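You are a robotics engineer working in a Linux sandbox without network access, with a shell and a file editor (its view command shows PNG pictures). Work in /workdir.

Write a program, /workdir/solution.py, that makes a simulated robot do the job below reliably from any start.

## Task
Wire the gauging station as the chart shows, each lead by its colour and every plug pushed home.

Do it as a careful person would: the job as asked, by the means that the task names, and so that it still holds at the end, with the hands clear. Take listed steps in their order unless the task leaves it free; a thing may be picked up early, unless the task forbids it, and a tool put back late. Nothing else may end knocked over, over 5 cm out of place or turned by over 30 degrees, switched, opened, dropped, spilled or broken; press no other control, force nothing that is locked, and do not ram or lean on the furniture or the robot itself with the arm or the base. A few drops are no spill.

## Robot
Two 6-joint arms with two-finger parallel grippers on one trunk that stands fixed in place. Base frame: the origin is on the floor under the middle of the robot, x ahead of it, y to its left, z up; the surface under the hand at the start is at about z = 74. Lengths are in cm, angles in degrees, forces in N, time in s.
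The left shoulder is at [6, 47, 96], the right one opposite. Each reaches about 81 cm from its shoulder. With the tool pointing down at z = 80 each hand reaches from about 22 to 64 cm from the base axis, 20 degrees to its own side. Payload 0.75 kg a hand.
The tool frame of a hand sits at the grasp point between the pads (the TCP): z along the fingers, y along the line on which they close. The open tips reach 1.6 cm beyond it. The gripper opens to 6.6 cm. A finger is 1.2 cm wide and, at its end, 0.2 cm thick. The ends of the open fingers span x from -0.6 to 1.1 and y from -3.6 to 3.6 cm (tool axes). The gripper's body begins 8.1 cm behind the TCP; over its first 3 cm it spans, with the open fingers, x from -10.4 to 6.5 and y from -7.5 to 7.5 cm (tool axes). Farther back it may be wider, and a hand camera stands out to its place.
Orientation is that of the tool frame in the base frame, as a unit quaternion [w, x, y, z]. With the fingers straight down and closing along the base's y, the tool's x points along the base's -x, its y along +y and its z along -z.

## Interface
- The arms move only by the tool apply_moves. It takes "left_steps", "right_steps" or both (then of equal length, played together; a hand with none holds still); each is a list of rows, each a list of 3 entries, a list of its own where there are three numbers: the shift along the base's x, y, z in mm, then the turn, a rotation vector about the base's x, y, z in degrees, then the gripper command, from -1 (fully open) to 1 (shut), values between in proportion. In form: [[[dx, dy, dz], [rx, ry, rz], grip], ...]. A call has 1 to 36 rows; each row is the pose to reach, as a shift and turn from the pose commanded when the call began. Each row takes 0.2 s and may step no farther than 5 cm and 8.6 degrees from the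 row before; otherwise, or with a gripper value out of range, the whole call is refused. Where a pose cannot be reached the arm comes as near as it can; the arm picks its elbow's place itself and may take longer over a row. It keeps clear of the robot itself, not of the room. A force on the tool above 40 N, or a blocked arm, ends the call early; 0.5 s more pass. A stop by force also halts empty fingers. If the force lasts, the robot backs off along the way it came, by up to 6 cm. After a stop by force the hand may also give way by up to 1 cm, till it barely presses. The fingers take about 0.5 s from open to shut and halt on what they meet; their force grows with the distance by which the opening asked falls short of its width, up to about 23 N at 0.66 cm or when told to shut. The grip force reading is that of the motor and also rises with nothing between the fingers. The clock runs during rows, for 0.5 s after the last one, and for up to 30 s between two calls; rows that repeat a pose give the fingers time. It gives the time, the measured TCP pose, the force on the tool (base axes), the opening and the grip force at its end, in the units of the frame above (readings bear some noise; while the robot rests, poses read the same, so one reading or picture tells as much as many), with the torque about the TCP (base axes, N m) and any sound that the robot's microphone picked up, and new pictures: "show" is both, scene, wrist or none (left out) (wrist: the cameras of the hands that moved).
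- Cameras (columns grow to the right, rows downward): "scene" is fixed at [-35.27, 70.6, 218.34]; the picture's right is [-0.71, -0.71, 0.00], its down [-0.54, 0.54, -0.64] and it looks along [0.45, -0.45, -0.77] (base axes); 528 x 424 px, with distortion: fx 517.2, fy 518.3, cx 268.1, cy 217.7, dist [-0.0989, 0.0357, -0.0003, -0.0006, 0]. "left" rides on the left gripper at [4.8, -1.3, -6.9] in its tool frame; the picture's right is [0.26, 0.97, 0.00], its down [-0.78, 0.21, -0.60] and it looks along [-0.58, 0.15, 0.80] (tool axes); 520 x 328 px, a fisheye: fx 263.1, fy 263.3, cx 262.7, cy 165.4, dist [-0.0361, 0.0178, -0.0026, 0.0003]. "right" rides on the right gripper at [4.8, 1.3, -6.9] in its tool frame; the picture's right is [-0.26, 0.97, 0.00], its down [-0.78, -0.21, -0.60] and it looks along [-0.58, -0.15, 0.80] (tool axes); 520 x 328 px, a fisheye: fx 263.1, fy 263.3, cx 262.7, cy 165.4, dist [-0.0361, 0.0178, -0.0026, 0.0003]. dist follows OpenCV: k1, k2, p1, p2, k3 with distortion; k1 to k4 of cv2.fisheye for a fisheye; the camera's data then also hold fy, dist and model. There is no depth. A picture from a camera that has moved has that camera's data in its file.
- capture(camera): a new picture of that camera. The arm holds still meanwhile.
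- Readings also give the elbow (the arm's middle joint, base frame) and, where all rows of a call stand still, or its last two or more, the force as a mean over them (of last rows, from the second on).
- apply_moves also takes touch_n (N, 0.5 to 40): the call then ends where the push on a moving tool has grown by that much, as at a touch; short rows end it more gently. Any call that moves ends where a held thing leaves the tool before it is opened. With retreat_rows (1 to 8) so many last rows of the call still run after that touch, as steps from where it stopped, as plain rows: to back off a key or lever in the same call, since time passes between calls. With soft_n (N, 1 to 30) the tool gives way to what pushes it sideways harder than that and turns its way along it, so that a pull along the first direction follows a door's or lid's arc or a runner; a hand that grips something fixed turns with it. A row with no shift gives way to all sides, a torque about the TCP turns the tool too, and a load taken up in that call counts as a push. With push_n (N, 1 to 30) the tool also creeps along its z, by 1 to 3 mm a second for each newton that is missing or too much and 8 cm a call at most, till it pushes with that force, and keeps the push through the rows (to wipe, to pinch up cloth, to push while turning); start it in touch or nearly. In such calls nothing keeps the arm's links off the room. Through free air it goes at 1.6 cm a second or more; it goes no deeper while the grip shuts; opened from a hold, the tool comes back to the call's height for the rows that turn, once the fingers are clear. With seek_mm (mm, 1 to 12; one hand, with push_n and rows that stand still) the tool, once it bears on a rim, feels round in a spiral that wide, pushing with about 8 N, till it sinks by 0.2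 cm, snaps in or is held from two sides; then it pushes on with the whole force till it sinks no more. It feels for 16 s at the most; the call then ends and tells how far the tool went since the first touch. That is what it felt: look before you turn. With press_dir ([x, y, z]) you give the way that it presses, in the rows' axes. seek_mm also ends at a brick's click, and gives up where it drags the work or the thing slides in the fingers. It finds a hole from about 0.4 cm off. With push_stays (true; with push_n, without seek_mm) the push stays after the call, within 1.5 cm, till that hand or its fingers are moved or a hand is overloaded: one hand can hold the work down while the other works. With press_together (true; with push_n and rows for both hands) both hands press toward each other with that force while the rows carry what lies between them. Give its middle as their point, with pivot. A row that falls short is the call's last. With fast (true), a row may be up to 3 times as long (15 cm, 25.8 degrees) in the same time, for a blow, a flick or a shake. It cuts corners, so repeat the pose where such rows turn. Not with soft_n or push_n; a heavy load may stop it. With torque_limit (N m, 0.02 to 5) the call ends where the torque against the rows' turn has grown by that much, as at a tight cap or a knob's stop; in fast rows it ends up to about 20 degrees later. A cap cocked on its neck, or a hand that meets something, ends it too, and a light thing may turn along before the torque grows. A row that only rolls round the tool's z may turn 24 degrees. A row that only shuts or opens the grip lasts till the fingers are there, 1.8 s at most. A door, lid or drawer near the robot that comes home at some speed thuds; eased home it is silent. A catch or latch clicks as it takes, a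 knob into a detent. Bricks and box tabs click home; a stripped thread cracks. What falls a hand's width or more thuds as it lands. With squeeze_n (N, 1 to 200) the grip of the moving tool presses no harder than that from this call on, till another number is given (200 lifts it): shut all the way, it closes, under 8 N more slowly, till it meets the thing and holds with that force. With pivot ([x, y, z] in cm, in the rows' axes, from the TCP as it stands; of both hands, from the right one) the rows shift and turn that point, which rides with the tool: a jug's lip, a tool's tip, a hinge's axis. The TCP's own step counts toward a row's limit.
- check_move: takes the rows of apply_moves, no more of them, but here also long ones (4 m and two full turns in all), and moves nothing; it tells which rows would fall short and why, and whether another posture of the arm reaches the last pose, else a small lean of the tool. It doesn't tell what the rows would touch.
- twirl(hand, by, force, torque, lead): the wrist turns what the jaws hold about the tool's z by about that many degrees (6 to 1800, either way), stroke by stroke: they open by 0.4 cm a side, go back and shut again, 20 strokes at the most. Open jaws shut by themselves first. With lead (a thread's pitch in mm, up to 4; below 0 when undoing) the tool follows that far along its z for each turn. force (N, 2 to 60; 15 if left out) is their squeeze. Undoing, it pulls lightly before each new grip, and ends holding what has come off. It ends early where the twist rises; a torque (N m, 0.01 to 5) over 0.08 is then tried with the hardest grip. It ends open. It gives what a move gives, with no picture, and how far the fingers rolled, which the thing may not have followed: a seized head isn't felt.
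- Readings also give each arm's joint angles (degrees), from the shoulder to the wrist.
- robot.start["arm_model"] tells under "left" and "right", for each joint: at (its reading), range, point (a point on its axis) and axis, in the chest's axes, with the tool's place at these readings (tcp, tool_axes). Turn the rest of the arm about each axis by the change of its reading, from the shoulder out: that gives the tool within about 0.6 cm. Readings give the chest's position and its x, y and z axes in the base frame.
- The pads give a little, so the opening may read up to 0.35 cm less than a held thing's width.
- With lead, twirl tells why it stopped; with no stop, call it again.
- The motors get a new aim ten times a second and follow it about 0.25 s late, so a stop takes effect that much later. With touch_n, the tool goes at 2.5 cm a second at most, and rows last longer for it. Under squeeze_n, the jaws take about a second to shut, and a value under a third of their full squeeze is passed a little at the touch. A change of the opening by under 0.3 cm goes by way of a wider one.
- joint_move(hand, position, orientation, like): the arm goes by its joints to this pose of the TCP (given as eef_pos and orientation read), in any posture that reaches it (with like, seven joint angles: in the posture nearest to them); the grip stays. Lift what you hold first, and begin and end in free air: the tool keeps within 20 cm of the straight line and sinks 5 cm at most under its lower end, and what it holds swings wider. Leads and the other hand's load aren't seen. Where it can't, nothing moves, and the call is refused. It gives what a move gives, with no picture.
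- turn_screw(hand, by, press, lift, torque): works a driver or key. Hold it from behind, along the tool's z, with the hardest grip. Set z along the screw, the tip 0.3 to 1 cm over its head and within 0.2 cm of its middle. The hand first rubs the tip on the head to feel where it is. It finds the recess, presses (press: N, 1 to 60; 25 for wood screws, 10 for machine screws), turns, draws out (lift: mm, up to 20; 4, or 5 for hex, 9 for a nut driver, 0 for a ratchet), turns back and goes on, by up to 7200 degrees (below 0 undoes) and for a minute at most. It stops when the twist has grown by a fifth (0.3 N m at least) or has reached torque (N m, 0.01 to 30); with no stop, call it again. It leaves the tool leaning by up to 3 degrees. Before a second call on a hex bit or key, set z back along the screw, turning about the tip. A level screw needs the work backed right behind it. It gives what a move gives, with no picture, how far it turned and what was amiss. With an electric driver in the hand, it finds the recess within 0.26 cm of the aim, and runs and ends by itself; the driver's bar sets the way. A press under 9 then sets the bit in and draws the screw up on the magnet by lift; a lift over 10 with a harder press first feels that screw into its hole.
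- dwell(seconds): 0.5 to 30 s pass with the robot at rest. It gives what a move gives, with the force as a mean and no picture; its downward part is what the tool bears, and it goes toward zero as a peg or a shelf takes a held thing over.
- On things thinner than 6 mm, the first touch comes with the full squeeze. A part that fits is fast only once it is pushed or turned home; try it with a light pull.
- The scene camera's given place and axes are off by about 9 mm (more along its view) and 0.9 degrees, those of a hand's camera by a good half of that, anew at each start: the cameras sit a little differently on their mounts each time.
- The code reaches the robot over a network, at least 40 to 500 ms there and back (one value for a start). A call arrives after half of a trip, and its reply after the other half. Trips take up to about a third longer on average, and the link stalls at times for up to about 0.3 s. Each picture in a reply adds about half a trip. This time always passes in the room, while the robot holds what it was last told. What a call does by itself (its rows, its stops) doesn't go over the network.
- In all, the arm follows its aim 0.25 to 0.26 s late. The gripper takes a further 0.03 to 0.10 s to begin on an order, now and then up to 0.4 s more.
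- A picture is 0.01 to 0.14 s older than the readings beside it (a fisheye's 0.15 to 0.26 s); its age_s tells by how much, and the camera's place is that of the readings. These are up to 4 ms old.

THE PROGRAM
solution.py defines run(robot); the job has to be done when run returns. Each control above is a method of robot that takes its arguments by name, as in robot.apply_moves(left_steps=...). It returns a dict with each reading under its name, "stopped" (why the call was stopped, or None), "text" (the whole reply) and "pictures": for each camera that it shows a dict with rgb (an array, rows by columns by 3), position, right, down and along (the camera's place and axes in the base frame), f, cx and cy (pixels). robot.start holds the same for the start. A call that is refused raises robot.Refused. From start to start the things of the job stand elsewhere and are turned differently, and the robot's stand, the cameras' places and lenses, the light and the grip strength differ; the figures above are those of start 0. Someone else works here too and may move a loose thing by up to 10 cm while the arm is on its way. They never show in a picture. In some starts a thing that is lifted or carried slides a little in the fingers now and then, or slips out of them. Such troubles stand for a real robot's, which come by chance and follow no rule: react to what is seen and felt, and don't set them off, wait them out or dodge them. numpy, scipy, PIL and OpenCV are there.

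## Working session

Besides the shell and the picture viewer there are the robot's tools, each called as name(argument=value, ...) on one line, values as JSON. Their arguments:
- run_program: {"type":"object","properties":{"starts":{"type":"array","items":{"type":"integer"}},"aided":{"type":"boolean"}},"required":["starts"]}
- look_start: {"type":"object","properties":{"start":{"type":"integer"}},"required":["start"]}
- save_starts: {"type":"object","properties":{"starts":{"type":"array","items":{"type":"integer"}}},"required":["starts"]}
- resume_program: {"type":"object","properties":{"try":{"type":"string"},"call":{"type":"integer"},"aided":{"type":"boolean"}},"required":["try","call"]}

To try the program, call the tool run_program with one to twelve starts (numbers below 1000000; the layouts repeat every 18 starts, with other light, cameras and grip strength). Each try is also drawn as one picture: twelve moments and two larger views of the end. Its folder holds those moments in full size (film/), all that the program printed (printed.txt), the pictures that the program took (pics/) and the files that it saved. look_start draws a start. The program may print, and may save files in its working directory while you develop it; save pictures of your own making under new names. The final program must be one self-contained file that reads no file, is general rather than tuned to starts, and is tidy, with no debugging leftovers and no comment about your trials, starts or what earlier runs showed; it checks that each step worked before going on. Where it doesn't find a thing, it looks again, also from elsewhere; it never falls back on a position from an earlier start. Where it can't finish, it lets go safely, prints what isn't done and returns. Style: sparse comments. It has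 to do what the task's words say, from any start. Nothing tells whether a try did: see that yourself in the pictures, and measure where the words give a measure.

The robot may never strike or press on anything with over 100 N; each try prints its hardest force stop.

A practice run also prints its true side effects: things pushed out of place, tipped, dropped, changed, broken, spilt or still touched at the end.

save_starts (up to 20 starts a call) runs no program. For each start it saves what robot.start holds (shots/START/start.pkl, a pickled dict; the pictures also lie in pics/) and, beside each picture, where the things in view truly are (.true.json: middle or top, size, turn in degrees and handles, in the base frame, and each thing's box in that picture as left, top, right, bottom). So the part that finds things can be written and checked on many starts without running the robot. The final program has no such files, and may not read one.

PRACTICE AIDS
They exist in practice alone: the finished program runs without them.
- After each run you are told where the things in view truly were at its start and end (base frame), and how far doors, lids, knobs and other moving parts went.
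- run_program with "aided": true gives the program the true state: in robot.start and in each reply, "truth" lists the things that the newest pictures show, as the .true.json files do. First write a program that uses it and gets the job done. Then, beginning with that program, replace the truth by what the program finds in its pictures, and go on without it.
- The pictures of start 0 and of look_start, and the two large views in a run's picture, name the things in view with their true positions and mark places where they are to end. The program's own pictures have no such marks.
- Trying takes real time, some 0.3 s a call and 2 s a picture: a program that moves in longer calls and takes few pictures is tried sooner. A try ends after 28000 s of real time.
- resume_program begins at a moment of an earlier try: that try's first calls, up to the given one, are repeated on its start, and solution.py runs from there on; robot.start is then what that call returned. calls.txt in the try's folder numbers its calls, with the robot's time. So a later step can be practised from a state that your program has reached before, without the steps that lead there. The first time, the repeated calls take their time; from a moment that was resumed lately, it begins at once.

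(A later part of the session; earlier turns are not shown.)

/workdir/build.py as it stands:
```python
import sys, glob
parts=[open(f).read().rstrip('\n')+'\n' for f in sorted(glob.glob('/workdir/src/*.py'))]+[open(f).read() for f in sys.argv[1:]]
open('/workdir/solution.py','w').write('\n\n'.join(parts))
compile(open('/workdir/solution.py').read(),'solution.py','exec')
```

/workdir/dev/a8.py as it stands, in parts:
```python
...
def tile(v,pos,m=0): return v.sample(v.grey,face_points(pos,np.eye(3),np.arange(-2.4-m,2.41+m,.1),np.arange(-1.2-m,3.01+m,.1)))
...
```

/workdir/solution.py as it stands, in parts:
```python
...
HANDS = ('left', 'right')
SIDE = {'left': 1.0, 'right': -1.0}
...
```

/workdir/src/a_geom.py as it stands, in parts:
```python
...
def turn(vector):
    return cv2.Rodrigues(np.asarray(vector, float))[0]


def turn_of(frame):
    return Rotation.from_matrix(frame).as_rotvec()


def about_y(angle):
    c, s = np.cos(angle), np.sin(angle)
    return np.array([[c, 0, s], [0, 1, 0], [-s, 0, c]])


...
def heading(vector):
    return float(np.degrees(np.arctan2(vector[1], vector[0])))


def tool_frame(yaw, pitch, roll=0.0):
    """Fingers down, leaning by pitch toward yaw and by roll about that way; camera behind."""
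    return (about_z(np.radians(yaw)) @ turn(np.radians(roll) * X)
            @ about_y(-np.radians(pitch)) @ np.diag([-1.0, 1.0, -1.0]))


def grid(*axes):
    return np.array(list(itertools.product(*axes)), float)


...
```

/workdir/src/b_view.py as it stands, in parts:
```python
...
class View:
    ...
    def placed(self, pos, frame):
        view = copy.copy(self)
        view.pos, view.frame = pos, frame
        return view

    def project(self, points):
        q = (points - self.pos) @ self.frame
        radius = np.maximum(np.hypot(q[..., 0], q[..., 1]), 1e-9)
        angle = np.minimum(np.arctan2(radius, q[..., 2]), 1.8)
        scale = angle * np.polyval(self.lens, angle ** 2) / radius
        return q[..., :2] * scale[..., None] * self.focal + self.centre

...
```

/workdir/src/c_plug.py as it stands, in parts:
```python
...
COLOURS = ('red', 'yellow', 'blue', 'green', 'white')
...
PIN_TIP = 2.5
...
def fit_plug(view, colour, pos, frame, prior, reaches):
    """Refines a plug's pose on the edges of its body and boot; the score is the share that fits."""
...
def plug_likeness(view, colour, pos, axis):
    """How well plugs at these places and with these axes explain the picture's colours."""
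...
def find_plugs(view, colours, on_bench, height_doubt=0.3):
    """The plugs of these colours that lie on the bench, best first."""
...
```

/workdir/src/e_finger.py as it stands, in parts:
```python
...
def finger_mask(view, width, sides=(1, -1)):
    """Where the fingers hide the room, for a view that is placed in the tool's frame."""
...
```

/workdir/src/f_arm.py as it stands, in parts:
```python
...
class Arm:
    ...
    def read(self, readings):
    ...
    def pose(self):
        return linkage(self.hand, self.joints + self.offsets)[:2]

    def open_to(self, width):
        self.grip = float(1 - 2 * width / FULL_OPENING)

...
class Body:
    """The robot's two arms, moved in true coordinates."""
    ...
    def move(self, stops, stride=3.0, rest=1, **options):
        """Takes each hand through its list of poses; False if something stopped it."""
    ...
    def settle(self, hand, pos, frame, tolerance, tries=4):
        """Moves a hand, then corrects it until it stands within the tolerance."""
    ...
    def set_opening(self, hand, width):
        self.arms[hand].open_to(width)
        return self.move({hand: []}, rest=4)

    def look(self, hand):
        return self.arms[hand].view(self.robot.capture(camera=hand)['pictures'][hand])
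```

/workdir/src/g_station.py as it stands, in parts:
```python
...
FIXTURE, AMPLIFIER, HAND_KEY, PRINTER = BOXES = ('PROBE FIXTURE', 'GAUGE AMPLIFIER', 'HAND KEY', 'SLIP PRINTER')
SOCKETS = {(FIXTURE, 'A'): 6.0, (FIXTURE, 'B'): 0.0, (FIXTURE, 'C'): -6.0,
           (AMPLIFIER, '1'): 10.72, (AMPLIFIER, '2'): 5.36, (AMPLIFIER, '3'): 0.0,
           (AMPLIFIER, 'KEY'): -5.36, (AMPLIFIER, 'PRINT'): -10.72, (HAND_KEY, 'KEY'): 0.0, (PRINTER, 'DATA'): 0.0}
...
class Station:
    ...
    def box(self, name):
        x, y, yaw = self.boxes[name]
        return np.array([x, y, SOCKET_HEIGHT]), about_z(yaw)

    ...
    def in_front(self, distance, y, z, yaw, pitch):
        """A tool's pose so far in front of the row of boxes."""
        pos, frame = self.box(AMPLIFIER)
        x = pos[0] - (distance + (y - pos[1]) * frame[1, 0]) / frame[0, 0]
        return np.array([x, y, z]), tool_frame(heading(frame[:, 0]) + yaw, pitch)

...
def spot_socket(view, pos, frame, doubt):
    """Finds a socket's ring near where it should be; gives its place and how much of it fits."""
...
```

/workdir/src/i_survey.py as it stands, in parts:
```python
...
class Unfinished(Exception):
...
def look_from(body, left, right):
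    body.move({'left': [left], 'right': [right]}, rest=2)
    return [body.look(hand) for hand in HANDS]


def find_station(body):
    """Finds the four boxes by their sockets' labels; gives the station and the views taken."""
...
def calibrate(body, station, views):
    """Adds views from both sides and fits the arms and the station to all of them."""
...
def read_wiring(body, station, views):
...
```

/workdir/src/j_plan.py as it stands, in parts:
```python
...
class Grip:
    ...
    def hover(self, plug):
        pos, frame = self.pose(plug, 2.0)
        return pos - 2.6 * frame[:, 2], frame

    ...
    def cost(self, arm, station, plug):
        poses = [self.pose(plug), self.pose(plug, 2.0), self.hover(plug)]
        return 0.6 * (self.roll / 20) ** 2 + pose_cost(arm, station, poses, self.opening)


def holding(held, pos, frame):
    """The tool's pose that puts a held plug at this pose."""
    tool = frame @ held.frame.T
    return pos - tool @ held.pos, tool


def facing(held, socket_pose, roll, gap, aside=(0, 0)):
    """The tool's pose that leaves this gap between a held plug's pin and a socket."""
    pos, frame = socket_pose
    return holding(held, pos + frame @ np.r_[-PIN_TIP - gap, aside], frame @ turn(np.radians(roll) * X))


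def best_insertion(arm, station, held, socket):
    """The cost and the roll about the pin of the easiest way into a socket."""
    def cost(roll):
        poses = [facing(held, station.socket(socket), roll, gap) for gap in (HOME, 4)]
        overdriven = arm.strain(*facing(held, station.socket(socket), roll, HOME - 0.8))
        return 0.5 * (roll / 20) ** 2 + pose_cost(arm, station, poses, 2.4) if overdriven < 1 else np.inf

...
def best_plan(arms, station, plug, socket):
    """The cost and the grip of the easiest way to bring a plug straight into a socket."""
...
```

View /workdir/start0/pics/000_scene.png

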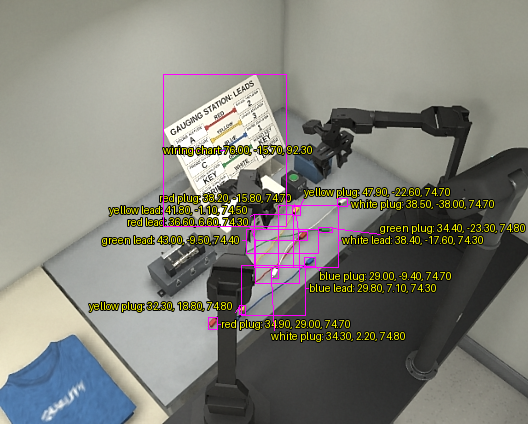

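```bash
cd /workdir && cat dev/exp3.py; head -c 3500 runs/006_start0/printed.txt; python3 - <<'E'
import pickle
S,L=pickle.load(open('runs/011_start1/log.pkl','rb'))
print(S.keys())
for n,kw,r in L[:6]:
    print(n, list(r.keys()))
print(L[0][2]['text'][:1500])
for n,kw,r in L[-2:]:
    for t in r['truth']: print(t)
E
```

```text
def run(robot):
    b = Bot(robot)
    h = 'right'
    b.grip[h] = 1
    seen = set()
    def show(r, tag=''):
        pp, R = b.pose(h)
        print(tag, pp, np.round(rotvec(R @ tool_axes(0, 20).T), 1), r['stopped'], r[h + '_wrist_force'], r[h + '_width'], r['t'], [l for l in r['text'].split('\n') if not l.startswith(('left', 'right', 'chest', 't:'))])
    def white(c):
        out = []
        for t in c['truth']:
            if t['name'] == 'white plug' and t['centre'][1] < -30: out += [t['centre'], t['tilt'], t['yaw']]
        return out
    show(b.goto(h, [47.5, -42.65, 79.0], tool_axes(0, 20), hold=1)); print(white(b.snap(h)))
    show(b.goto(h, [48.2, -42.65, 79.03], tool_axes(0, 20), hold=1)); print(white(b.snap(h)))
    show(b.goto(h, [48.8, -42.65, 79.03], tool_axes(0, 20), hold=1)); print(white(b.snap(h)))
    for i in range(7):
        show(b.rel(h, [0.4, 0, 0], n=2, hold=1)); print(white(b.snap(h)))
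    for i in range(6):
        show(b.rel(h, [-0.5, 0, 0], n=2, hold=1)); print(white(b.snap(h)))
    b.save()
 [ 47.75 -42.78  78.42] [-0.1  0.4 -0.1] None [10.8, 0.8, -8.1] 1.4 17.8 []
[[47.7, -42.7, 77.4], 90, 152.0]
 [ 47.61 -42.79  78.84] [-0.1  0.9 -0.4] None [-0.6, -0.4, -8.9] 1.4 18.8 []
[[47.6, -42.7, 77.8], 90, 9.0]
 [ 48.95 -42.53  79.67] [ 0.1 -0.9 -0.1] None [-7.5, 0.0, 2.3] 1.4 19.9 []
[[48.9, -42.5, 78.6], 91, -176.0]
 [ 49.18 -42.48  79.64] [ 0.1 -0.7  0. ] None [-15.0, -0.7, 3.8] 1.4 21.1 []
[[49.1, -42.4, 78.6], 91, -176.0]
 [ 49.22 -42.45  79.34] [ 0.1 -0.   0.2] None [-20.8, -0.4, 5.0] 1.4 22.3 []
[[49.2, -42.4, 78.3], 91, -175.0]
 [ 49.49 -42.46  79.11] [-0.   0.3  0.1] None [-17.2, -1.4, -0.7] 1.4 23.6 []
[[49.5, -42.4, 78.1], 88, -2.0]
 [ 49.9  -42.49  79.07] [-0.   0.4  0.1] None [-19.6, -2.0, 4.5] 1.4 24.8 []
[[49.8, -42.4, 78.1], 88, -2.0]
 [ 50.12 -42.49  79.08] [-0.   0.7  0.2] None [-24.5, -1.3, 5.7] 1.4 26.1 ['heard: snap']
[[50.0, -42.5, 78.1], 88, 2.0]
 [ 50.19 -42.5   79.  ] [-0.2  1.2  0.3] None [-28.6, -2.7, 9.0] 1.4 27.3 []
[[50.1, -42.5, 78.0], 90, -44.0]
 [ 50.21 -42.51  78.98] [-0.2  1.9  0.4] stopped in row 3 (right hand): the force on the tool passed its limit at 40 N (the readings are from after the stop); the commanded pose is now the measured one [-1.5, -0.2, 4.5] 1.4 28.7 ['stops so far: 1, the hardest at 40 N', 'stopped in row 3 (right hand): the force on the tool passed its limit at 40 N (the readings are from after the stop); the commanded pose is now the measured one']
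[[50.1, -42.5, 78.0], 90, -148.0]
 [ 50.18 -42.51  78.99] [-0.1  1.5  0.3] None [12.0, 0.8, -1.4] 1.4 29.9 ['stops so far: 1, the hardest at 40 N']
[[50.1, -42.5, 78.0], 91, -156.0]
 [ 49.92 -42.51  78.96] [0.1 1.  0.4] None [20.2, 1.6, -6.0] 1.4 31.1 ['stops so far: 1, the hardest at 40 N']
[[49.8, -42.5, 77.9], 91, -159.0]
 [ 48.92 -42.57  78.77] [-0.1  1.8  0.3] None [7.5, 0.0, -3.7] 1.4 32.4 ['heard: pop', 'stops so far: 1, the hardest at 40 N']
[[48.8, -42.5, 77.8], 91, -140.0]
 [ 48.2  -42.67  78.47] [-0.1  2.5  0.1] None [11.3, 2.1, -7.2] 1.4 33.6 ['stops so far: 1, the hardest at 40 N']
[[48.1, -42.6, 77.5], 90, -72.0]
 [ 47.76 -42.68  78.45] [-0.1  2.5  0.1] None [11.5, 1.0, -7.5] 1.4 34.8 ['stops so far: 1, the hardest at 40 N']
[[47.6, -42.7, 77.4], 90, -70.0]
 [ 47.2  -42.69  78.5 ] [-0.1  2.4  0.1] None [11.7, 0.6, -7.1] 1.4 36.1 ['stops so far: 1, the hardest at 40 N']
[[47.1, -42.6, 77.5], 90, -81.0]
dict_keys(['stopped', 'text', 't', 'left_eef_pos', 'left_orientation', 'left_wrist_force', 'left_torque', 'left_width', 'left_gripper_force', 'left_joint angles', 'left_elbow', 'right_eef_pos', 'right_orientation', 'right_wrist_force', 'right_torque', 'right_width', 'right_gripper_force', 'right_joint angles', 'right_elbow', 'chest position', 'chest axes', 'truth', 'pictures', 'arm_model'])
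apply_moves ['stopped', 'text', 't', 'left_eef_pos', 'left_orientation', 'left_wrist_force', 'left_torque', 'left_width', 'left_gripper_force', 'left_joint angles', 'left_elbow', 'right_eef_pos', 'right_orientation', 'right_wrist_force', 'right_torque', 'right_width', 'right_gripper_force', 'right_joint angles', 'right_elbow', "left joints allow a turn about the tool's z of", "right joints allow a turn about the tool's z of", 'chest position', 'chest axes', 'truth', 'pictures']
apply_moves ['stopped', 'text', 't', 'left_eef_pos', 'left_orientation', 'left_wrist_force', 'left_torque', 'left_width', 'left_gripper_force', 'left_joint angles', 'left_elbow', 'right_eef_pos', 'right_orientation', 'right_wrist_force', 'right_torque', 'right_width', 'right_gripper_force', 'right_joint angles', 'right_elbow', "left joints allow a turn about the tool's z of", "right joints allow a turn about the tool's z of", 'chest position', 'chest axes', 'truth', 'pictures']
capture ['stopped', 'text', 'taken', 'truth', 'pictures']
capture ['stopped', 'text', 'taken', 'truth', 'pictures']
apply_moves ['stopped', 'text', 't', 'left_eef_pos', 'left_orientation', 'left_wrist_force', 'left_mean force', 'left_torque', 'left_width', 'left_gripper_force', 'left_joint angles', 'left_elbow', 'right_eef_pos', 'right_orientation', 'right_wrist_force', 'right_mean force', 'right_torque', 'right_width', 'right_gripper_force', 'right_joint angles', 'right_elbow', "left joints allow a turn about the tool's z of", "right joints allow a turn about the tool's z of", 'chest position', 'chest axes', 'truth', 'pictures']
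capture ['stopped', 'text', 'taken', 'truth', 'pictures']
t: 5.3
left_eef_pos: [34.77, 24.22, 89.22]
left_orientation: [0.382, 0.005, 0.924, -0.004]
left_wrist_force: [-0.7, 2.3, 4.3]
left_torque: [-0.21, 0.21, -0.11]
left_width: 6.59
left_gripper_force: 0.0
left_joint angles: [56.9, 2.0, 0.0, 136.3, -73.1, 37.7, 115.7]
left_elbow: [9.8, 41.09, 125.8]
right_eef_pos: [34.82, -10.28, 88.78]
right_orientation: [0.386, -0.003, 0.922, -0.003]
right_wrist_force: [-2.2, -4.0, 2.3]
right_torque: [-0.08, 0.03, -0.11]
right_width: 6.59
right_gripper_force: 0.2
right_joint angles: [68.3, 21.1, 0.0, 108.3, -60.3, 49.7, 108.7]
right_elbow: [12.0, -31.8, 121.81]
left joints allow a turn about the tool's z of: [290.0, -60.0]
right joints allow a turn about the tool's z of: [60.0, -280.0]
chest position: [-0.0, 0.02, 96.01]
chest axes: [[1.0, 0.0, 0.0], [0.0, 1.0, 0.0], [0.0, 0.0, 1.0]]
{'name': 'red lead', 'centre': [47.6, -5.8, 74.3], 'corners': [[46.8, -26.0, 74.7], [46.8, -26.0, 74.7], [48.5, 14.4, 74.7], [48.5, 14.4, 74.7]], 'top_z': 74.7}
{'name': 'red plug', 'centre': [48.6, 16.6, 74.7], 'size': [1.5, 1.5, 5.0], 'yaw': -84.0, 'tilt': 90, 'foot_top_z': [74.0, 75.5]}
{'name': 'red plug', 'centre': [46.7, -28.3, 74.7], 'size': [1.5, 1.5, 5.0], 'yaw': 89.0, 'tilt': 90, 'foot_top_z': [74.0, 75.5]}
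{'name': 'yellow lead', 'centre': [43.6, 8.0, 74.3], 'corners': [[41.8, 28.1, 74.7], [44.6, -12.2, 74.7], [44.6, -12.2, 74.7], [41.8, 28.1, 74.7]], 'top_z': 74.7}
{'name': 'yellow plug', 'centre': [41.6, 30.4, 74.7], 'size': [1.5, 1.5, 5.0], 'yaw': -94.0, 'tilt': 90, 'foot_top_z': [74.0, 75.5]}
{'name': 'yellow plug', 'centre': [44.6, -14.5, 74.7], 'size': [1.5, 1.5, 5.0], 'yaw': 88.0, 'tilt': 90, 'foot_top_z': [74.0, 75.5]}
{'name': 'blue lead', 'centre': [36.0, -5.4, 74.5], 'corners': [[32.0, 8.2, 74.7], [39.6, -19.2, 74.8], [39.6, -19.2, 74.8], [32.0, 8.2, 74.7]], 'top_z': 74.8}
{'name': 'blue plug', 'centre': [31.5, 10.4, 74.7], 'size': [1.5, 1.5, 5.0], 'yaw': -9.0, 'tilt': 90, 'foot_top_z': [74.0, 75.5]}
{'name': 'blue plug', 'centre': [39.9, -21.5, 74.8], 'size': [1.5, 1.5, 5.0], 'yaw': -80.0, 'tilt': 90, 'foot_top_z': [74.0, 75.5]}
{'name': 'green lead', 'centre': [36.8, -16.1, 74.3], 'corners': [[35.8, -30.2, 74.7], [35.8, -30.2, 74.7], [36.8, -2.0, 74.7], [36.8, -2.0, 74.7]], 'top_z': 74.8}
{'name': 'green plug', 'centre': [36.4, 0.2, 74.7], 'size': [1.5, 1.5, 5.0], 'yaw': 115.0, 'tilt': 90, 'foot_top_z': [74.0, 75.5]}
{'name': 'green plug', 'centre': [35.7, -32.5, 74.7], 'size': [1.5, 1.5, 5.0], 'yaw': 68.0, 'tilt': 90, 'foot_top_z': [74.0, 75.5]}
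{'name': 'white lead', 'centre': [42.5, -18.7, 74.3], 'corners': [[38.8, -36.5, 74.7], [38.8, -36.5, 74.7], [46.4, -0.9, 74.7], [46.4, -0.9, 74.7]], 'top_z': 74.7}
{'name': 'white plug', 'centre': [47.1, 1.3, 74.7], 'size': [1.5, 1.5, 5.0], 'yaw': -145.0, 'tilt': 90, 'foot_top_z': [74.0, 75.5]}
{'name': 'white plug', 'centre': [38.2, -38.7, 74.7], 'size': [1.5, 1.5, 5.0], 'yaw': 67.0, 'tilt': 90, 'foot_top_z': [74.0, 75.5]}
{'name': 'red lead', 'centre': [47.6, -5.8, 74.3], 'corners': [[46.8, -26.0, 74.7], [46.8, -26.0, 74.7], [48.5, 14.4, 74.7], [48.5, 14.4, 74.7]], 'top_z': 74.7}
{'name': 'red plug', 'centre': [48.6, 16.6, 74.7], 'size': [1.5, 1.5, 5.0], 'yaw': -84.0, 'tilt': 90, 'foot_top_z': [74.0, 75.5]}
{'name': 'red plug', 'centre': [46.7, -28.3, 74.7], 'size': [1.5, 1.5, 5.0], 'yaw': 89.0, 'tilt': 90, 'foot_top_z': [74.0, 75.5]}
{'name': 'yellow lead', 'centre': [43.6, 8.0, 74.3], 'corners': [[41.8, 28.1, 74.7], [44.6, -12.2, 74.7], [44.6, -12.2, 74.7], [41.8, 28.1, 74.7]], 'top_z': 74.7}
{'name': 'yellow plug', 'centre': [41.6, 30.4, 74.7], 'size': [1.5, 1.5, 5.0], 'yaw': -94.0, 'tilt': 90, 'foot_top_z': [74.0, 75.5]}
{'name': 'yellow plug', 'centre': [44.6, -14.5, 74.7], 'size': [1.5, 1.5, 5.0], 'yaw': 88.0, 'tilt': 90, 'foot_top_z': [74.0, 75.5]}
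{'name': 'blue lead', 'centre': [36.0, -5.4, 74.5], 'corners': [[32.0, 8.2, 74.7], [39.6, -19.2, 74.8], [39.6, -19.2, 74.8], [32.0, 8.2, 74.7]], 'top_z': 74.8}
{'name': 'blue plug', 'centre': [31.5, 10.4, 74.7], 'size': [1.5, 1.5, 5.0], 'yaw': -9.0, 'tilt': 90, 'foot_top_z': [74.0, 75.5]}
{'name': 'blue plug', 'centre': [39.9, -21.5, 74.8], 'size': [1.5, 1.5, 5.0], 'yaw': -80.0, 'tilt': 90, 'foot_top_z': [74.0, 75.5]}
{'name': 'green lead', 'centre': [36.8, -16.1, 74.3], 'corners': [[35.8, -30.2, 74.7], [35.8, -30.2, 74.7], [36.8, -2.0, 74.7], [36.8, -2.0, 74.7]], 'top_z': 74.8}
{'name': 'green plug', 'centre': [36.4, 0.2, 74.7], 'size': [1.5, 1.5, 5.0], 'yaw': 115.0, 'tilt': 90, 'foot_top_z': [74.0, 75.5]}
{'name': 'green plug', 'centre': [35.7, -32.5, 74.7], 'size': [1.5, 1.5, 5.0], 'yaw': 68.0, 'tilt': 90, 'foot_top_z': [74.0, 75.5]}
{'name': 'white lead', 'centre': [42.5, -18.7, 74.3], 'corners': [[38.8, -36.5, 74.7], [38.8, -36.5, 74.7], [46.4, -0.9, 74.7], [46.4, -0.9, 74.7]], 'top_z': 74.7}
{'name': 'white plug', 'centre': [47.1, 1.3, 74.7], 'size': [1.5, 1.5, 5.0], 'yaw': -145.0, 'tilt': 90, 'foot_top_z': [74.0, 75.5]}
{'name': 'white plug', 'centre': [38.2, -38.7, 74.7], 'size': [1.5, 1.5, 5.0], 'yaw': 67.0, 'tilt': 90, 'foot_top_z': [74.0, 75.5]}
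```

```bash
cd /workdir && cat dev/a23.py dev/a25.py dev/a26.py; cat mont.py; ls runs/011_start1/pics | tail -12; cat runs/011_start1/calls.txt | tail -12
```

```text
from lib import *
import os
for d in sorted(glob.glob('runs/01[01]_*')):
    if not os.path.exists(d+'/cal.pkl'): continue
    st=int(d.split('start')[1]); arms,S,V=load_run(d)
    T={}
    for v in V:
        for t in v.truth: T[(t['name'],tuple(t['centre']))]=t
    T=plugs_truth(list(T.values())); errs=[];ang=[]; found=set(); false=[]; t0=time.time()
    for v in V:
        for p in find_plugs(v,COLOURS,S.on_bench):
            for c in [p.colour]:
                m=[(i,t) for i,t in enumerate(T) if t[0]==c and np.linalg.norm(t[1]-p.pos)<2]
                if m:
                    i,t=m[0]; errs.append(p.pos-t[1]); found.add(i)
                    if t[2] is not None: ang.append((heading(p.axis)-heading(t[2])+180)%360-180)
                    if p.merit<1.8: false.append(('weak',c,round(p.merit,2)))
                else: false.append((c,p.pos.round(),round(p.score,2),round(p.merit,2)))
    errs=np.array(errs)
    print(st,'ang',np.abs(ang).max().round(),'missed',[(t[0],t[1][:2]) for i,t in enumerate(T) if i not in found],false,round(time.time()-t0,1))
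from lib import *
arms,S,V=load_run('runs/011_start10'); free={v.hand:v for v in V[-2:]}
P=grid(51.3-np.arange(1.5,31,1.5),-7+np.arange(-42,42,2.),[74.75]); wt=np.where(P[:,0]>29,1,0.4)*np.where(np.abs(P[:,1]+6)>36,0.4,1)
def cover(p):
    ok=np.zeros(len(P))
    for h in HANDS:
        d,y,z,yaw,pitch=p; pos,F=S.in_front(d,-5+SIDE[h]*y,z,SIDE[h]*yaw,pitch); a=arms[h]
        if a.strain(pos,F)>0.7: return 0
        v=free[h].placed(pos+F@a.given_mount[0],F@a.given_mount[1])
        vis=np.min([v.sample(v.free,P+o) for o in grid((-1.3,1.3),(-2,2),(0,))],0)>0.99
        ok=np.maximum(ok,vis*(1-0.7*ramp(np.linalg.norm(P-v.pos,axis=1),42,62)))
    return ok@wt/wt.sum()
R=sorted([(cover(p),*p) for p in grid((16,20,24,28),(16,20,26,32),(100,106,112),(-90,-70,-50,-30,-15,0),(-10,0,10,20))],reverse=True)
print(np.array(R[:8])); print(cover((21,21,108,0,3)))
from lib import *
import os
W={'red':[(FIXTURE,'A'),(AMPLIFIER,'2')],'yellow':[(FIXTURE,'B'),(AMPLIFIER,'3')],'blue':[(FIXTURE,'C'),(AMPLIFIER,'1')],'green':[(AMPLIFIER,'KEY'),(HAND_KEY,'KEY')],'white':[(AMPLIFIER,'PRINT'),(PRINTER,'DATA')]}
for d in sorted(glob.glob('runs/01[01]_*')):
    if not os.path.exists(d+'/cal.pkl'): continue
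    st=int(d.split('start')[1]); arms,S,V=load_run(d); T={}
    for v in V:
        for t in v.truth: T[(t['name'],tuple(t['centre']))]=t
    T=plugs_truth(list(T.values())); out=[]; t0=time.time()
    for c in COLOURS:
        for t,sock in zip(sorted([t for t in T if t[0]==c],key=lambda t:-t[1][1]),W[c]):
            p=Plug(c,t[1],about_z(np.radians(heading(t[2])))); cost,g=best_plan(arms,S,p,sock)
            out.append(f"{c[0]}{sock[1][0]} "+(f"{g.hand[0]}{g.pitch}/{g.roll} {cost:.1f}" if g else f"NONE d{S.distance(p.pos):.1f} y{p.pos[1]:.0f} h{heading(p.axis):.0f}"))
    print(st,round(S.boxes[AMPLIFIER][0]),' | '.join(out),round(time.time()-t0,1))
import sys, cv2, numpy as np
def mont(files, out, cols=2, scale=1.0, crop=None, labels=None):
    ims=[]
    for i,f in enumerate(files):
        im=cv2.imread(f) if isinstance(f,str) else f.copy()
        if crop: im=im[crop[1]:crop[3],crop[0]:crop[2]]
        if scale!=1: im=cv2.resize(im,None,fx=scale,fy=scale,interpolation=cv2.INTER_CUBIC if scale>1 else cv2.INTER_AREA)
        if labels: cv2.putText(im,str(labels[i]),(3,14),cv2.FONT_HERSHEY_SIMPLEX,0.5,(255,0,255),1)
        ims.append(im)
    h=max(i.shape[0] for i in ims); w=max(i.shape[1] for i in ims)
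    rows=(len(ims)+cols-1)//cols
    M=np.zeros((rows*h,cols*w,3),np.uint8)
    for k,im in enumerate(ims):
        M[(k//cols)*h:(k//cols)*h+im.shape[0],(k%cols)*w:(k%cols)*w+im.shape[1]]=im
    cv2.imwrite(out,M)
020_left.json
020_left.png
021_right.json
021_right.png
025_left.json
025_left.png
026_right.json
026_right.png
029_left.json
029_left.png
030_right.json
030_right.png
11 23.9 s capture
12 29.8 s apply_moves
13 34.9 s apply_moves
14 35.2 s capture
15 35.6 s capture
16 49.4 s apply_moves
17 52.4 s apply_moves
18 52.7 s capture
19 53.1 s capture
20 59.9 s apply_moves
21 60.1 s capture
22 60.5 s capture
```

```bash
cd /workdir && cat > src/k_job.py <<'E'
# The job

def fit_held(view, arm, expected):
    """A held plug's pose in the tool's frame."""
    view = view.placed(*arm.mount)
    view.free = view.round * (1 - finger_mask(view, arm.width, (np.sign(arm.mount[0][1]),)))
    fits = []
    for tilt in np.radians([0, -15, 15]):
        frame = expected.frame @ about_y(tilt)
        places = expected.pos + grid(np.arange(-0.9, 1, 0.15), (0,), np.arange(-0.45, 0.5, 0.15)) @ frame.T
        likeness = plug_likeness(view, expected.colour, places, np.tile(frame[:, 0], (len(places), 1)))
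        pos = places[np.argmax(likeness - 0.2 * np.linalg.norm(places - expected.pos, axis=1))]
        prior = (expected.pos, expected.frame, (0.4, 0.03, 0.25, 0.02, 0.15, 0.04))
        fits.append(fit_plug(view, expected.colour, pos, frame, prior, (8, 6, 4, 2, 1.5, 1.5)))
    return max(fits, key=lambda plug: plug.score)


class Job:
    def __init__(self, body, station, wiring):
        self.body, self.station = body, station
        self.wiring = {colour: sorted(pair, key=lambda s: -station.socket(s)[0][1]) for colour, pair in wiring.items()}

    def open_sockets(self, colour):
        return [socket for socket in self.wiring[colour] if socket not in self.station.seated]

    def loose_plugs(self, view, colours):
        seated = [view.project(pos - 1.5 * frame[:, 0]) for pos, frame in map(self.station.socket, self.station.seated)]
        return [plug for plug in find_plugs(view, colours, self.station.on_bench)
                if all(np.linalg.norm(view.project(plug.pos) - pixel) > 12 for pixel in seated)]

    def overview(self, stand):
        distance, y, z, yaw, pitch = stand
        poses = [self.station.in_front(distance, SIDE[hand] * y - 5, z, SIDE[hand] * yaw, pitch) for hand in HANDS]
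        views = look_from(self.body, *[(np.maximum(pos, [22, -99, 0]), frame) for pos, frame in poses])
        colours = [colour for colour in COLOURS if self.open_sockets(colour)]
        return [plug for view in views for plug in self.loose_plugs(view, colours)]

    def choices(self, plugs):
        plugs = sorted(plugs, key=lambda p: -p.merit)
        plugs = [p for k, p in enumerate(plugs) if all(np.linalg.norm(p.pos - q.pos) > 2 for q in plugs[:k])]
        options = []
        for colour in COLOURS:
            sockets = self.open_sockets(colour)
            ends = sorted([p for p in plugs if p.colour == colour and p.merit > 1.75][:len(sockets)], key=lambda p: -p.pos[1])
            if sockets and len(ends) == len(sockets):
                for k, (plug, socket) in enumerate(zip(ends, sockets)):
                    rank = min(self.station.distance(p.pos) for p in ends) - 100 * (len(sockets) == 1)
                    if len(ends) == 2:
                        rank -= 0.01 * np.linalg.norm(self.station.socket(socket)[0] - ends[1 - k].pos)
                    options.append((rank, plug, socket))
        return [option[1:] for option in sorted(options, key=lambda option: option[0])]

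    def next_step(self):
        plugs = []
        for stand in ((28, 18, 100, -30, 20), (20, 32, 100, -90, 0), (21, 21, 108, 0, 3)):
            plugs += self.overview(stand)
            for plug, socket in self.choices(plugs):
                grip = best_plan(self.body.arms, self.station, plug, socket)[1]
                if grip:
                    return plug, socket, grip
        raise Unfinished('no loose plug can be reached')

    def travel(self, hand, pos, frame):
        """Takes an empty hand over the boxes' height to a pose, and the other one out of its way."""
        other = HANDS[hand == 'left']
        parked = (np.array([30, 50 * SIDE[other], 100]), tool_frame(-30 * SIDE[other], 10))
        above = pos + frame[:, 2] * (TRAVEL_HEIGHT - pos[2]) / frame[2, 2]
        return self.body.move({hand: [(above, frame), (pos, frame)], other: [parked]}, rest=2)

    def rise(self, hand):
        pos, frame = self.body.arms[hand].pose
        back = pos - 3 * frame[:, 2]
        top = np.append(back[:2] - 2 * self.station.box(AMPLIFIER)[1][:2, 0], max(TRAVEL_HEIGHT, back[2]))
        self.body.move({hand: [(back, frame), (top, frame)]}, 2.0)

    def take(self, plug, socket, grip):
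        """Picks a plug up; gives it as it lies in the fingers, or None."""
        body, hand = self.body, grip.hand
        arm = body.arms[hand]
        arm.open_to(grip.opening)
        if not self.travel(hand, *grip.hover(plug)):
            return None
        for _ in range(3):
            seen = self.loose_plugs(body.look(hand), [plug.colour])
            near = min(seen, key=lambda p: np.linalg.norm(p.pos - plug.pos), default=None)
            print('  hover', near and (near.pos - plug.pos, heading(near.axis) - heading(plug.axis), near.score, near.merit))
            if near is None or np.linalg.norm(near.pos - plug.pos) > 3:
                return None
            steady = np.linalg.norm(near.pos - plug.pos) < 0.8 and near.axis @ plug.axis > 0.98
            plug = near
            if not np.isfinite(grip.cost(arm, self.station, plug)):
                return None
            if steady:
                break
            body.move({hand: [grip.hover(plug)]}, rest=2)
        body.move({hand: [grip.pose(plug, 2.0), grip.pose(plug)]}, 1.0, rest=2)
        print('  down', arm.pose[0] - grip.pose(plug)[0])
        if np.linalg.norm(arm.pose[0] - grip.pose(plug)[0]) > 0.12:
            body.settle(hand, *grip.pose(plug), 0.12, 2)
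            print('  down', arm.pose[0] - grip.pose(plug)[0])
        body.set_opening(hand, 0)
        print('  width', arm.width)
        if not 1.2 < arm.width < 1.62:
            body.set_opening(hand, grip.opening)
            return None
        return grip.held(plug)

    def carry(self, hand, held, socket, roll):
        arm, station = self.body.arms[hand], self.station
        pos, frame = arm.pose
        here, lying = pos + frame @ held.pos, frame @ held.frame
        target = station.socket(socket)
        ahead = target[1][:, 0]
        lifted = np.append(here[:2], CARRY_HEIGHT) - max(8 - station.distance(here), 0) * ahead
        front = np.append(target[0][:2], CARRY_HEIGHT) - 8 * ahead
        stops = [holding(held, here + 1.5 * Z, lying), holding(held, lifted, lying),
                 holding(held, front, target[1] @ turn(np.radians(roll) * X)),
                 facing(held, target, roll, 3.5, (0.75 * arm.mount[0][1], 0))]
        return self.body.move({hand: stops}, 2.0, rest=2)

    def insert(self, hand, held, socket):
        body, station = self.body, self.station
        arm = body.arms[hand]
        roll = best_insertion(arm, station, held, socket)[1]
        if not self.carry(hand, held, socket, roll) or arm.width < 1.0:
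            return False
        view = body.look(hand)
        was = held
        held = fit_held(view, arm, held)
        pos, frame = station.socket(socket)
        found, score = spot_socket(view, pos, frame, 0.6)
        print('  held', (held.pos - was.pos) @ was.frame, np.degrees(turn_of(was.frame.T @ held.frame)), round(held.score, 2), 'ring', found - pos, round(score, 2), 'roll', roll)
        target = (found if score > 0.5 else pos, frame)
        body.move({hand: [facing(held, target, roll, 1.8), facing(held, target, roll, 0.4)]}, 0.6, rest=2)
        print('  front', arm.pose[0] - facing(held, target, roll, 0.4)[0])
        probe(self, hand, held, target, socket)
        body.sounds.clear()
        body.press(hand, frame[:, 0])
        tool = arm.pose
        depth = (tool[0] + tool[1] @ (held.pos + PIN_TIP * held.axis) - target[0]) @ frame
        print('  pressed', depth, body.sounds, [l for l in body.reply['text'].split('\n') if not l.startswith(('left', 'right', 'chest'))])
        probe(self, hand, held, target, socket)
        return 'snap' in body.sounds

    def finish(self):
        for _ in range(14):
            if len(self.station.seated) == len(SOCKETS):
                return
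            plug, socket, grip = self.next_step()
            print(plug.colour, socket[1], plug.pos, round(heading(plug.axis)), grip.hand, grip.pitch, grip.roll)
            held = self.take(plug, socket, grip)
            if held:
                if self.insert(grip.hand, held, socket):
                    self.station.seated[socket] = plug.colour
                self.body.set_opening(grip.hand, 2.5)
            self.rise(grip.hand)
E
python3 - <<'E'
s=open('/workdir/src/f_arm.py').read()
s=s.replace('''    def look(self, hand):''','''    def press(self, hand, way):
        """Pushes along a way, feeling for the hole."""
        arm = self.arms[hand]
        self.reply = self.robot.apply_moves(**{hand + '_steps': [[[0, 0, 0], [0, 0, 0], arm.grip]] * 2},
                                            push_n=18, seek_mm=5, press_dir=way.tolist())
        self.sounds += re.findall(r'^heard: (.*)', self.reply['text'], re.MULTILINE)
        arm.read(self.reply)
        arm.lag = np.zeros(6)

    def look(self, hand):''')
open('/workdir/src/f_arm.py','w').write(s)
E
cat > dev/hook1.py <<'E'
import pickle, time, traceback
np.set_printoptions(precision=2, suppress=True, linewidth=200)
LOG = []
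class Spy:
    def __init__(s, robot): s.r, s.start, s.Refused = robot, robot.start, robot.Refused; s.n = 0
    def __getattr__(s, name):
        def call(**kw):
            r = getattr(s.r, name)(**kw); s.n += 1
            LOG.append((name, kw, r)); s.last = r
            if r.get('stopped'): print('   STOP', s.n, r['stopped'][:150])
            return r
        return call
def probe(job, hand, held, target, socket):
    r = job.body.robot.capture(camera=hand)
    if 'truth' in r:
        tool = job.body.arms[hand].pose; est = tool[0] + tool[1] @ held.pos
        T = [t for t in r['truth'] if t['name'] == held.colour + ' plug']
        if T:
            t = min(T, key=lambda t: np.linalg.norm(t['centre'] - est))
            print('   true', t['centre'], t['tilt'], 'est', est, 'rel', est - target[0], 'call', job.body.robot.n)
def run(robot):
    robot = Spy(robot)
    try:
        body = Body(robot)
        first = [body.arms[h].view(robot.start['pictures'][h]) for h in HANDS]
        station, views = find_station(body)
        front = list(views); views += first
        calibrate(body, station, views)
        wiring = read_wiring(body, station, front[:4])
        pickle.dump((station.boxes, {h: (a.offsets, a.mount) for h, a in body.arms.items()}), open('cal.pkl', 'wb'))
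        job = Job(body, station, wiring)
        job.finish()
    except Exception: print(traceback.format_exc()[-900:])
    pickle.dump((robot.start, LOG), open('log.pkl', 'wb'))
E
python3 build.py dev/hook1.py
```

```text
(no output)
```

run_program(starts=[1], aided=true)

```text
start 1: the program ran to its end; ended at 470 s after 223 calls; force stops 4, the hardest at 40 N; side effects: none; picture: runs/012_start1/film.png
truly, at the start (base frame, cm): red lead middle [47.6, -5.8, 74.3]; red plug middle [48.6, 16.6, 74.7], turned -84.0 degrees; red plug middle [46.7, -28.3, 74.7], turned 89.0 degrees; yellow lead middle [43.6, 8.0, 74.3]; yellow plug middle [41.6, 30.4, 74.7], turned -94.0 degrees; yellow plug middle [44.6, -14.5, 74.7], turned 88.0 degrees; blue lead middle [36.0, -5.4, 74.5]; blue plug middle [31.5, 10.4, 74.7], turned -9.0 degrees; blue plug middle [39.9, -21.5, 74.8], turned -80.0 degrees; green lead middle [36.8, -16.1, 74.3]; green plug middle [36.4, 0.2, 74.7], turned 115.0 degrees; green plug middle [35.7, -32.5, 74.7], turned 68.0 degrees; white lead middle [42.5, -18.7, 74.3]; white plug middle [47.1, 1.3, 74.7], turned -145.0 degrees; white plug middle [38.2, -38.7, 74.7], turned 67.0 degrees
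truly, at the end (base frame, cm): red lead middle [41.2, 13.1, 75.7]; red plug middle [50.0, 28.5, 77.9], turned -113.0 degrees; red plug middle [50.1, -1.6, 78.0], turned -90.0 degrees; yellow lead middle [40.9, 7.5, 76.2]; yellow plug middle [50.1, 22.5, 78.0], turned -91.0 degrees; yellow plug middle [50.1, -7.0, 78.0], turned -100.0 degrees; blue lead middle [41.6, 9.7, 76.6]; blue plug middle [50.1, 16.5, 78.0], turned -162.0 degrees; blue plug middle [50.1, 3.8, 78.0], turned 91.0 degrees; green lead middle [42.2, -21.1, 76.4]; green plug middle [50.1, -12.3, 78.0], turned 86.0 degrees; green plug middle [50.1, -29.5, 78.0], turned 97.0 degrees; white lead middle [41.2, -30.5, 76.1]; white plug middle [50.1, -17.8, 78.0], turned 122.0 degrees; white plug middle [50.1, -42.5, 78.0], turned 90.0 degrees; wiring chart middle [79.2, 0.1, 92.3], turned -92.0 degrees
t [ 48.71 -28.93  77.84] rel [-2.84  0.04  0.  ] call 187
   STOP 188 stopped in row 2 (right hand): it sank and bears again, or is held from two sides; the commanded pose is now the measured one
  pressed [ 1.45 -0.01 -0.39] ['snap'] ['t: 396.2', 'the right tool went since the first touch: [0.64, -0.04, -0.19]', 'heard: snap', 'stops so far: 3, the hardest at 40 N', 'stopped in row 2 (right hand): it sank and bears again, or is held from two sides; the commanded pose is now the measured one']
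   true [50.1, -29.4, 78.0] 91 est [ 50.5  -28.99  77.56] rel [-1.05 -0.02 -0.28] call 189
green KEY [35.77 -4.14 74.66] 87 right 20 0
  hover (array([-0.25,  0.17, -0.25]), 2.377208629678023, 0.9723403453826904, np.float32(2.6333666))
  down [ 0.05 -0.03  0.05]
  width 1.4
  held [-0.1   0.01  0.11] [-0.33 -5.95  2.29] 0.8 ring [ 0.04  0.1  -0.14] 1.0 roll 0
  front [-0.27  0.08 -0.58]
   true [48.1, -12.3, 77.6] 86 est [ 48.17 -11.83  77.28] rel [-3.18  0.06 -0.58] call 202
   STOP 203 stopped in row 2 (right hand): the force on the tool passed its limit at 40 N (the readings are from after the stop); the commanded pose is now the me
  pressed [ 0.48  1.19 -1.49] [] ['t: 433.2', 'the right tool went since the first touch: [0.17, 0.61, -0.38]', 'stops so far: 4, the hardest at 40 N', 'stopped in row 2 (right hand): the force on the tool passed its limit at 40 N (the readings are from after the stop); the commanded pose is now the measured one']
   true [49.1, -11.4, 76.9] 79 est [ 49.34 -10.84  76.56] rel [-2.01  1.05 -1.3 ] call 204
green KEY [ 49.1  -10.12  74.67] 21 right 32 7
  hover (array([ 0.26,  0.16, -0.34]), -2.1333746627745604, 0.9732550978660583, np.float32(2.7788777))
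  down [ 0.04 -0.04  0.12]
  down [0.06 0.05 0.13]
  width 1.4
  held [-0.19 -0.01  0.1 ] [ 0.79 -2.27  1.86] 0.8 ring [ 0.07  0.11 -0.14] 1.0 roll 0
  front [-0.12  0.09  0.02]
   true [48.2, -12.3, 78.2] 88 est [ 48.38 -11.79  77.87] rel [-3.02  0.08  0.02] call 219
   STOP 220 stopped in row 2 (right hand): it sank and bears again, or is held from two sides; the commanded pose is now the measured one
  pressed [ 1.36  0.03 -0.24] ['snap'] ['t: 465.5', 'the right tool went since the first touch: [0.57, 0.01, -0.11]', 'heard: snap', 'stops so far: 4, the hardest at 40 N', 'stopped in row 2 (right hand): it sank and bears again, or is held from two sides; the commanded pose is now the measured one']
   true [50.1, -12.3, 78.0] 90 est [ 50.26 -11.85  77.66] rel [-1.14  0.03 -0.19] call 221
```

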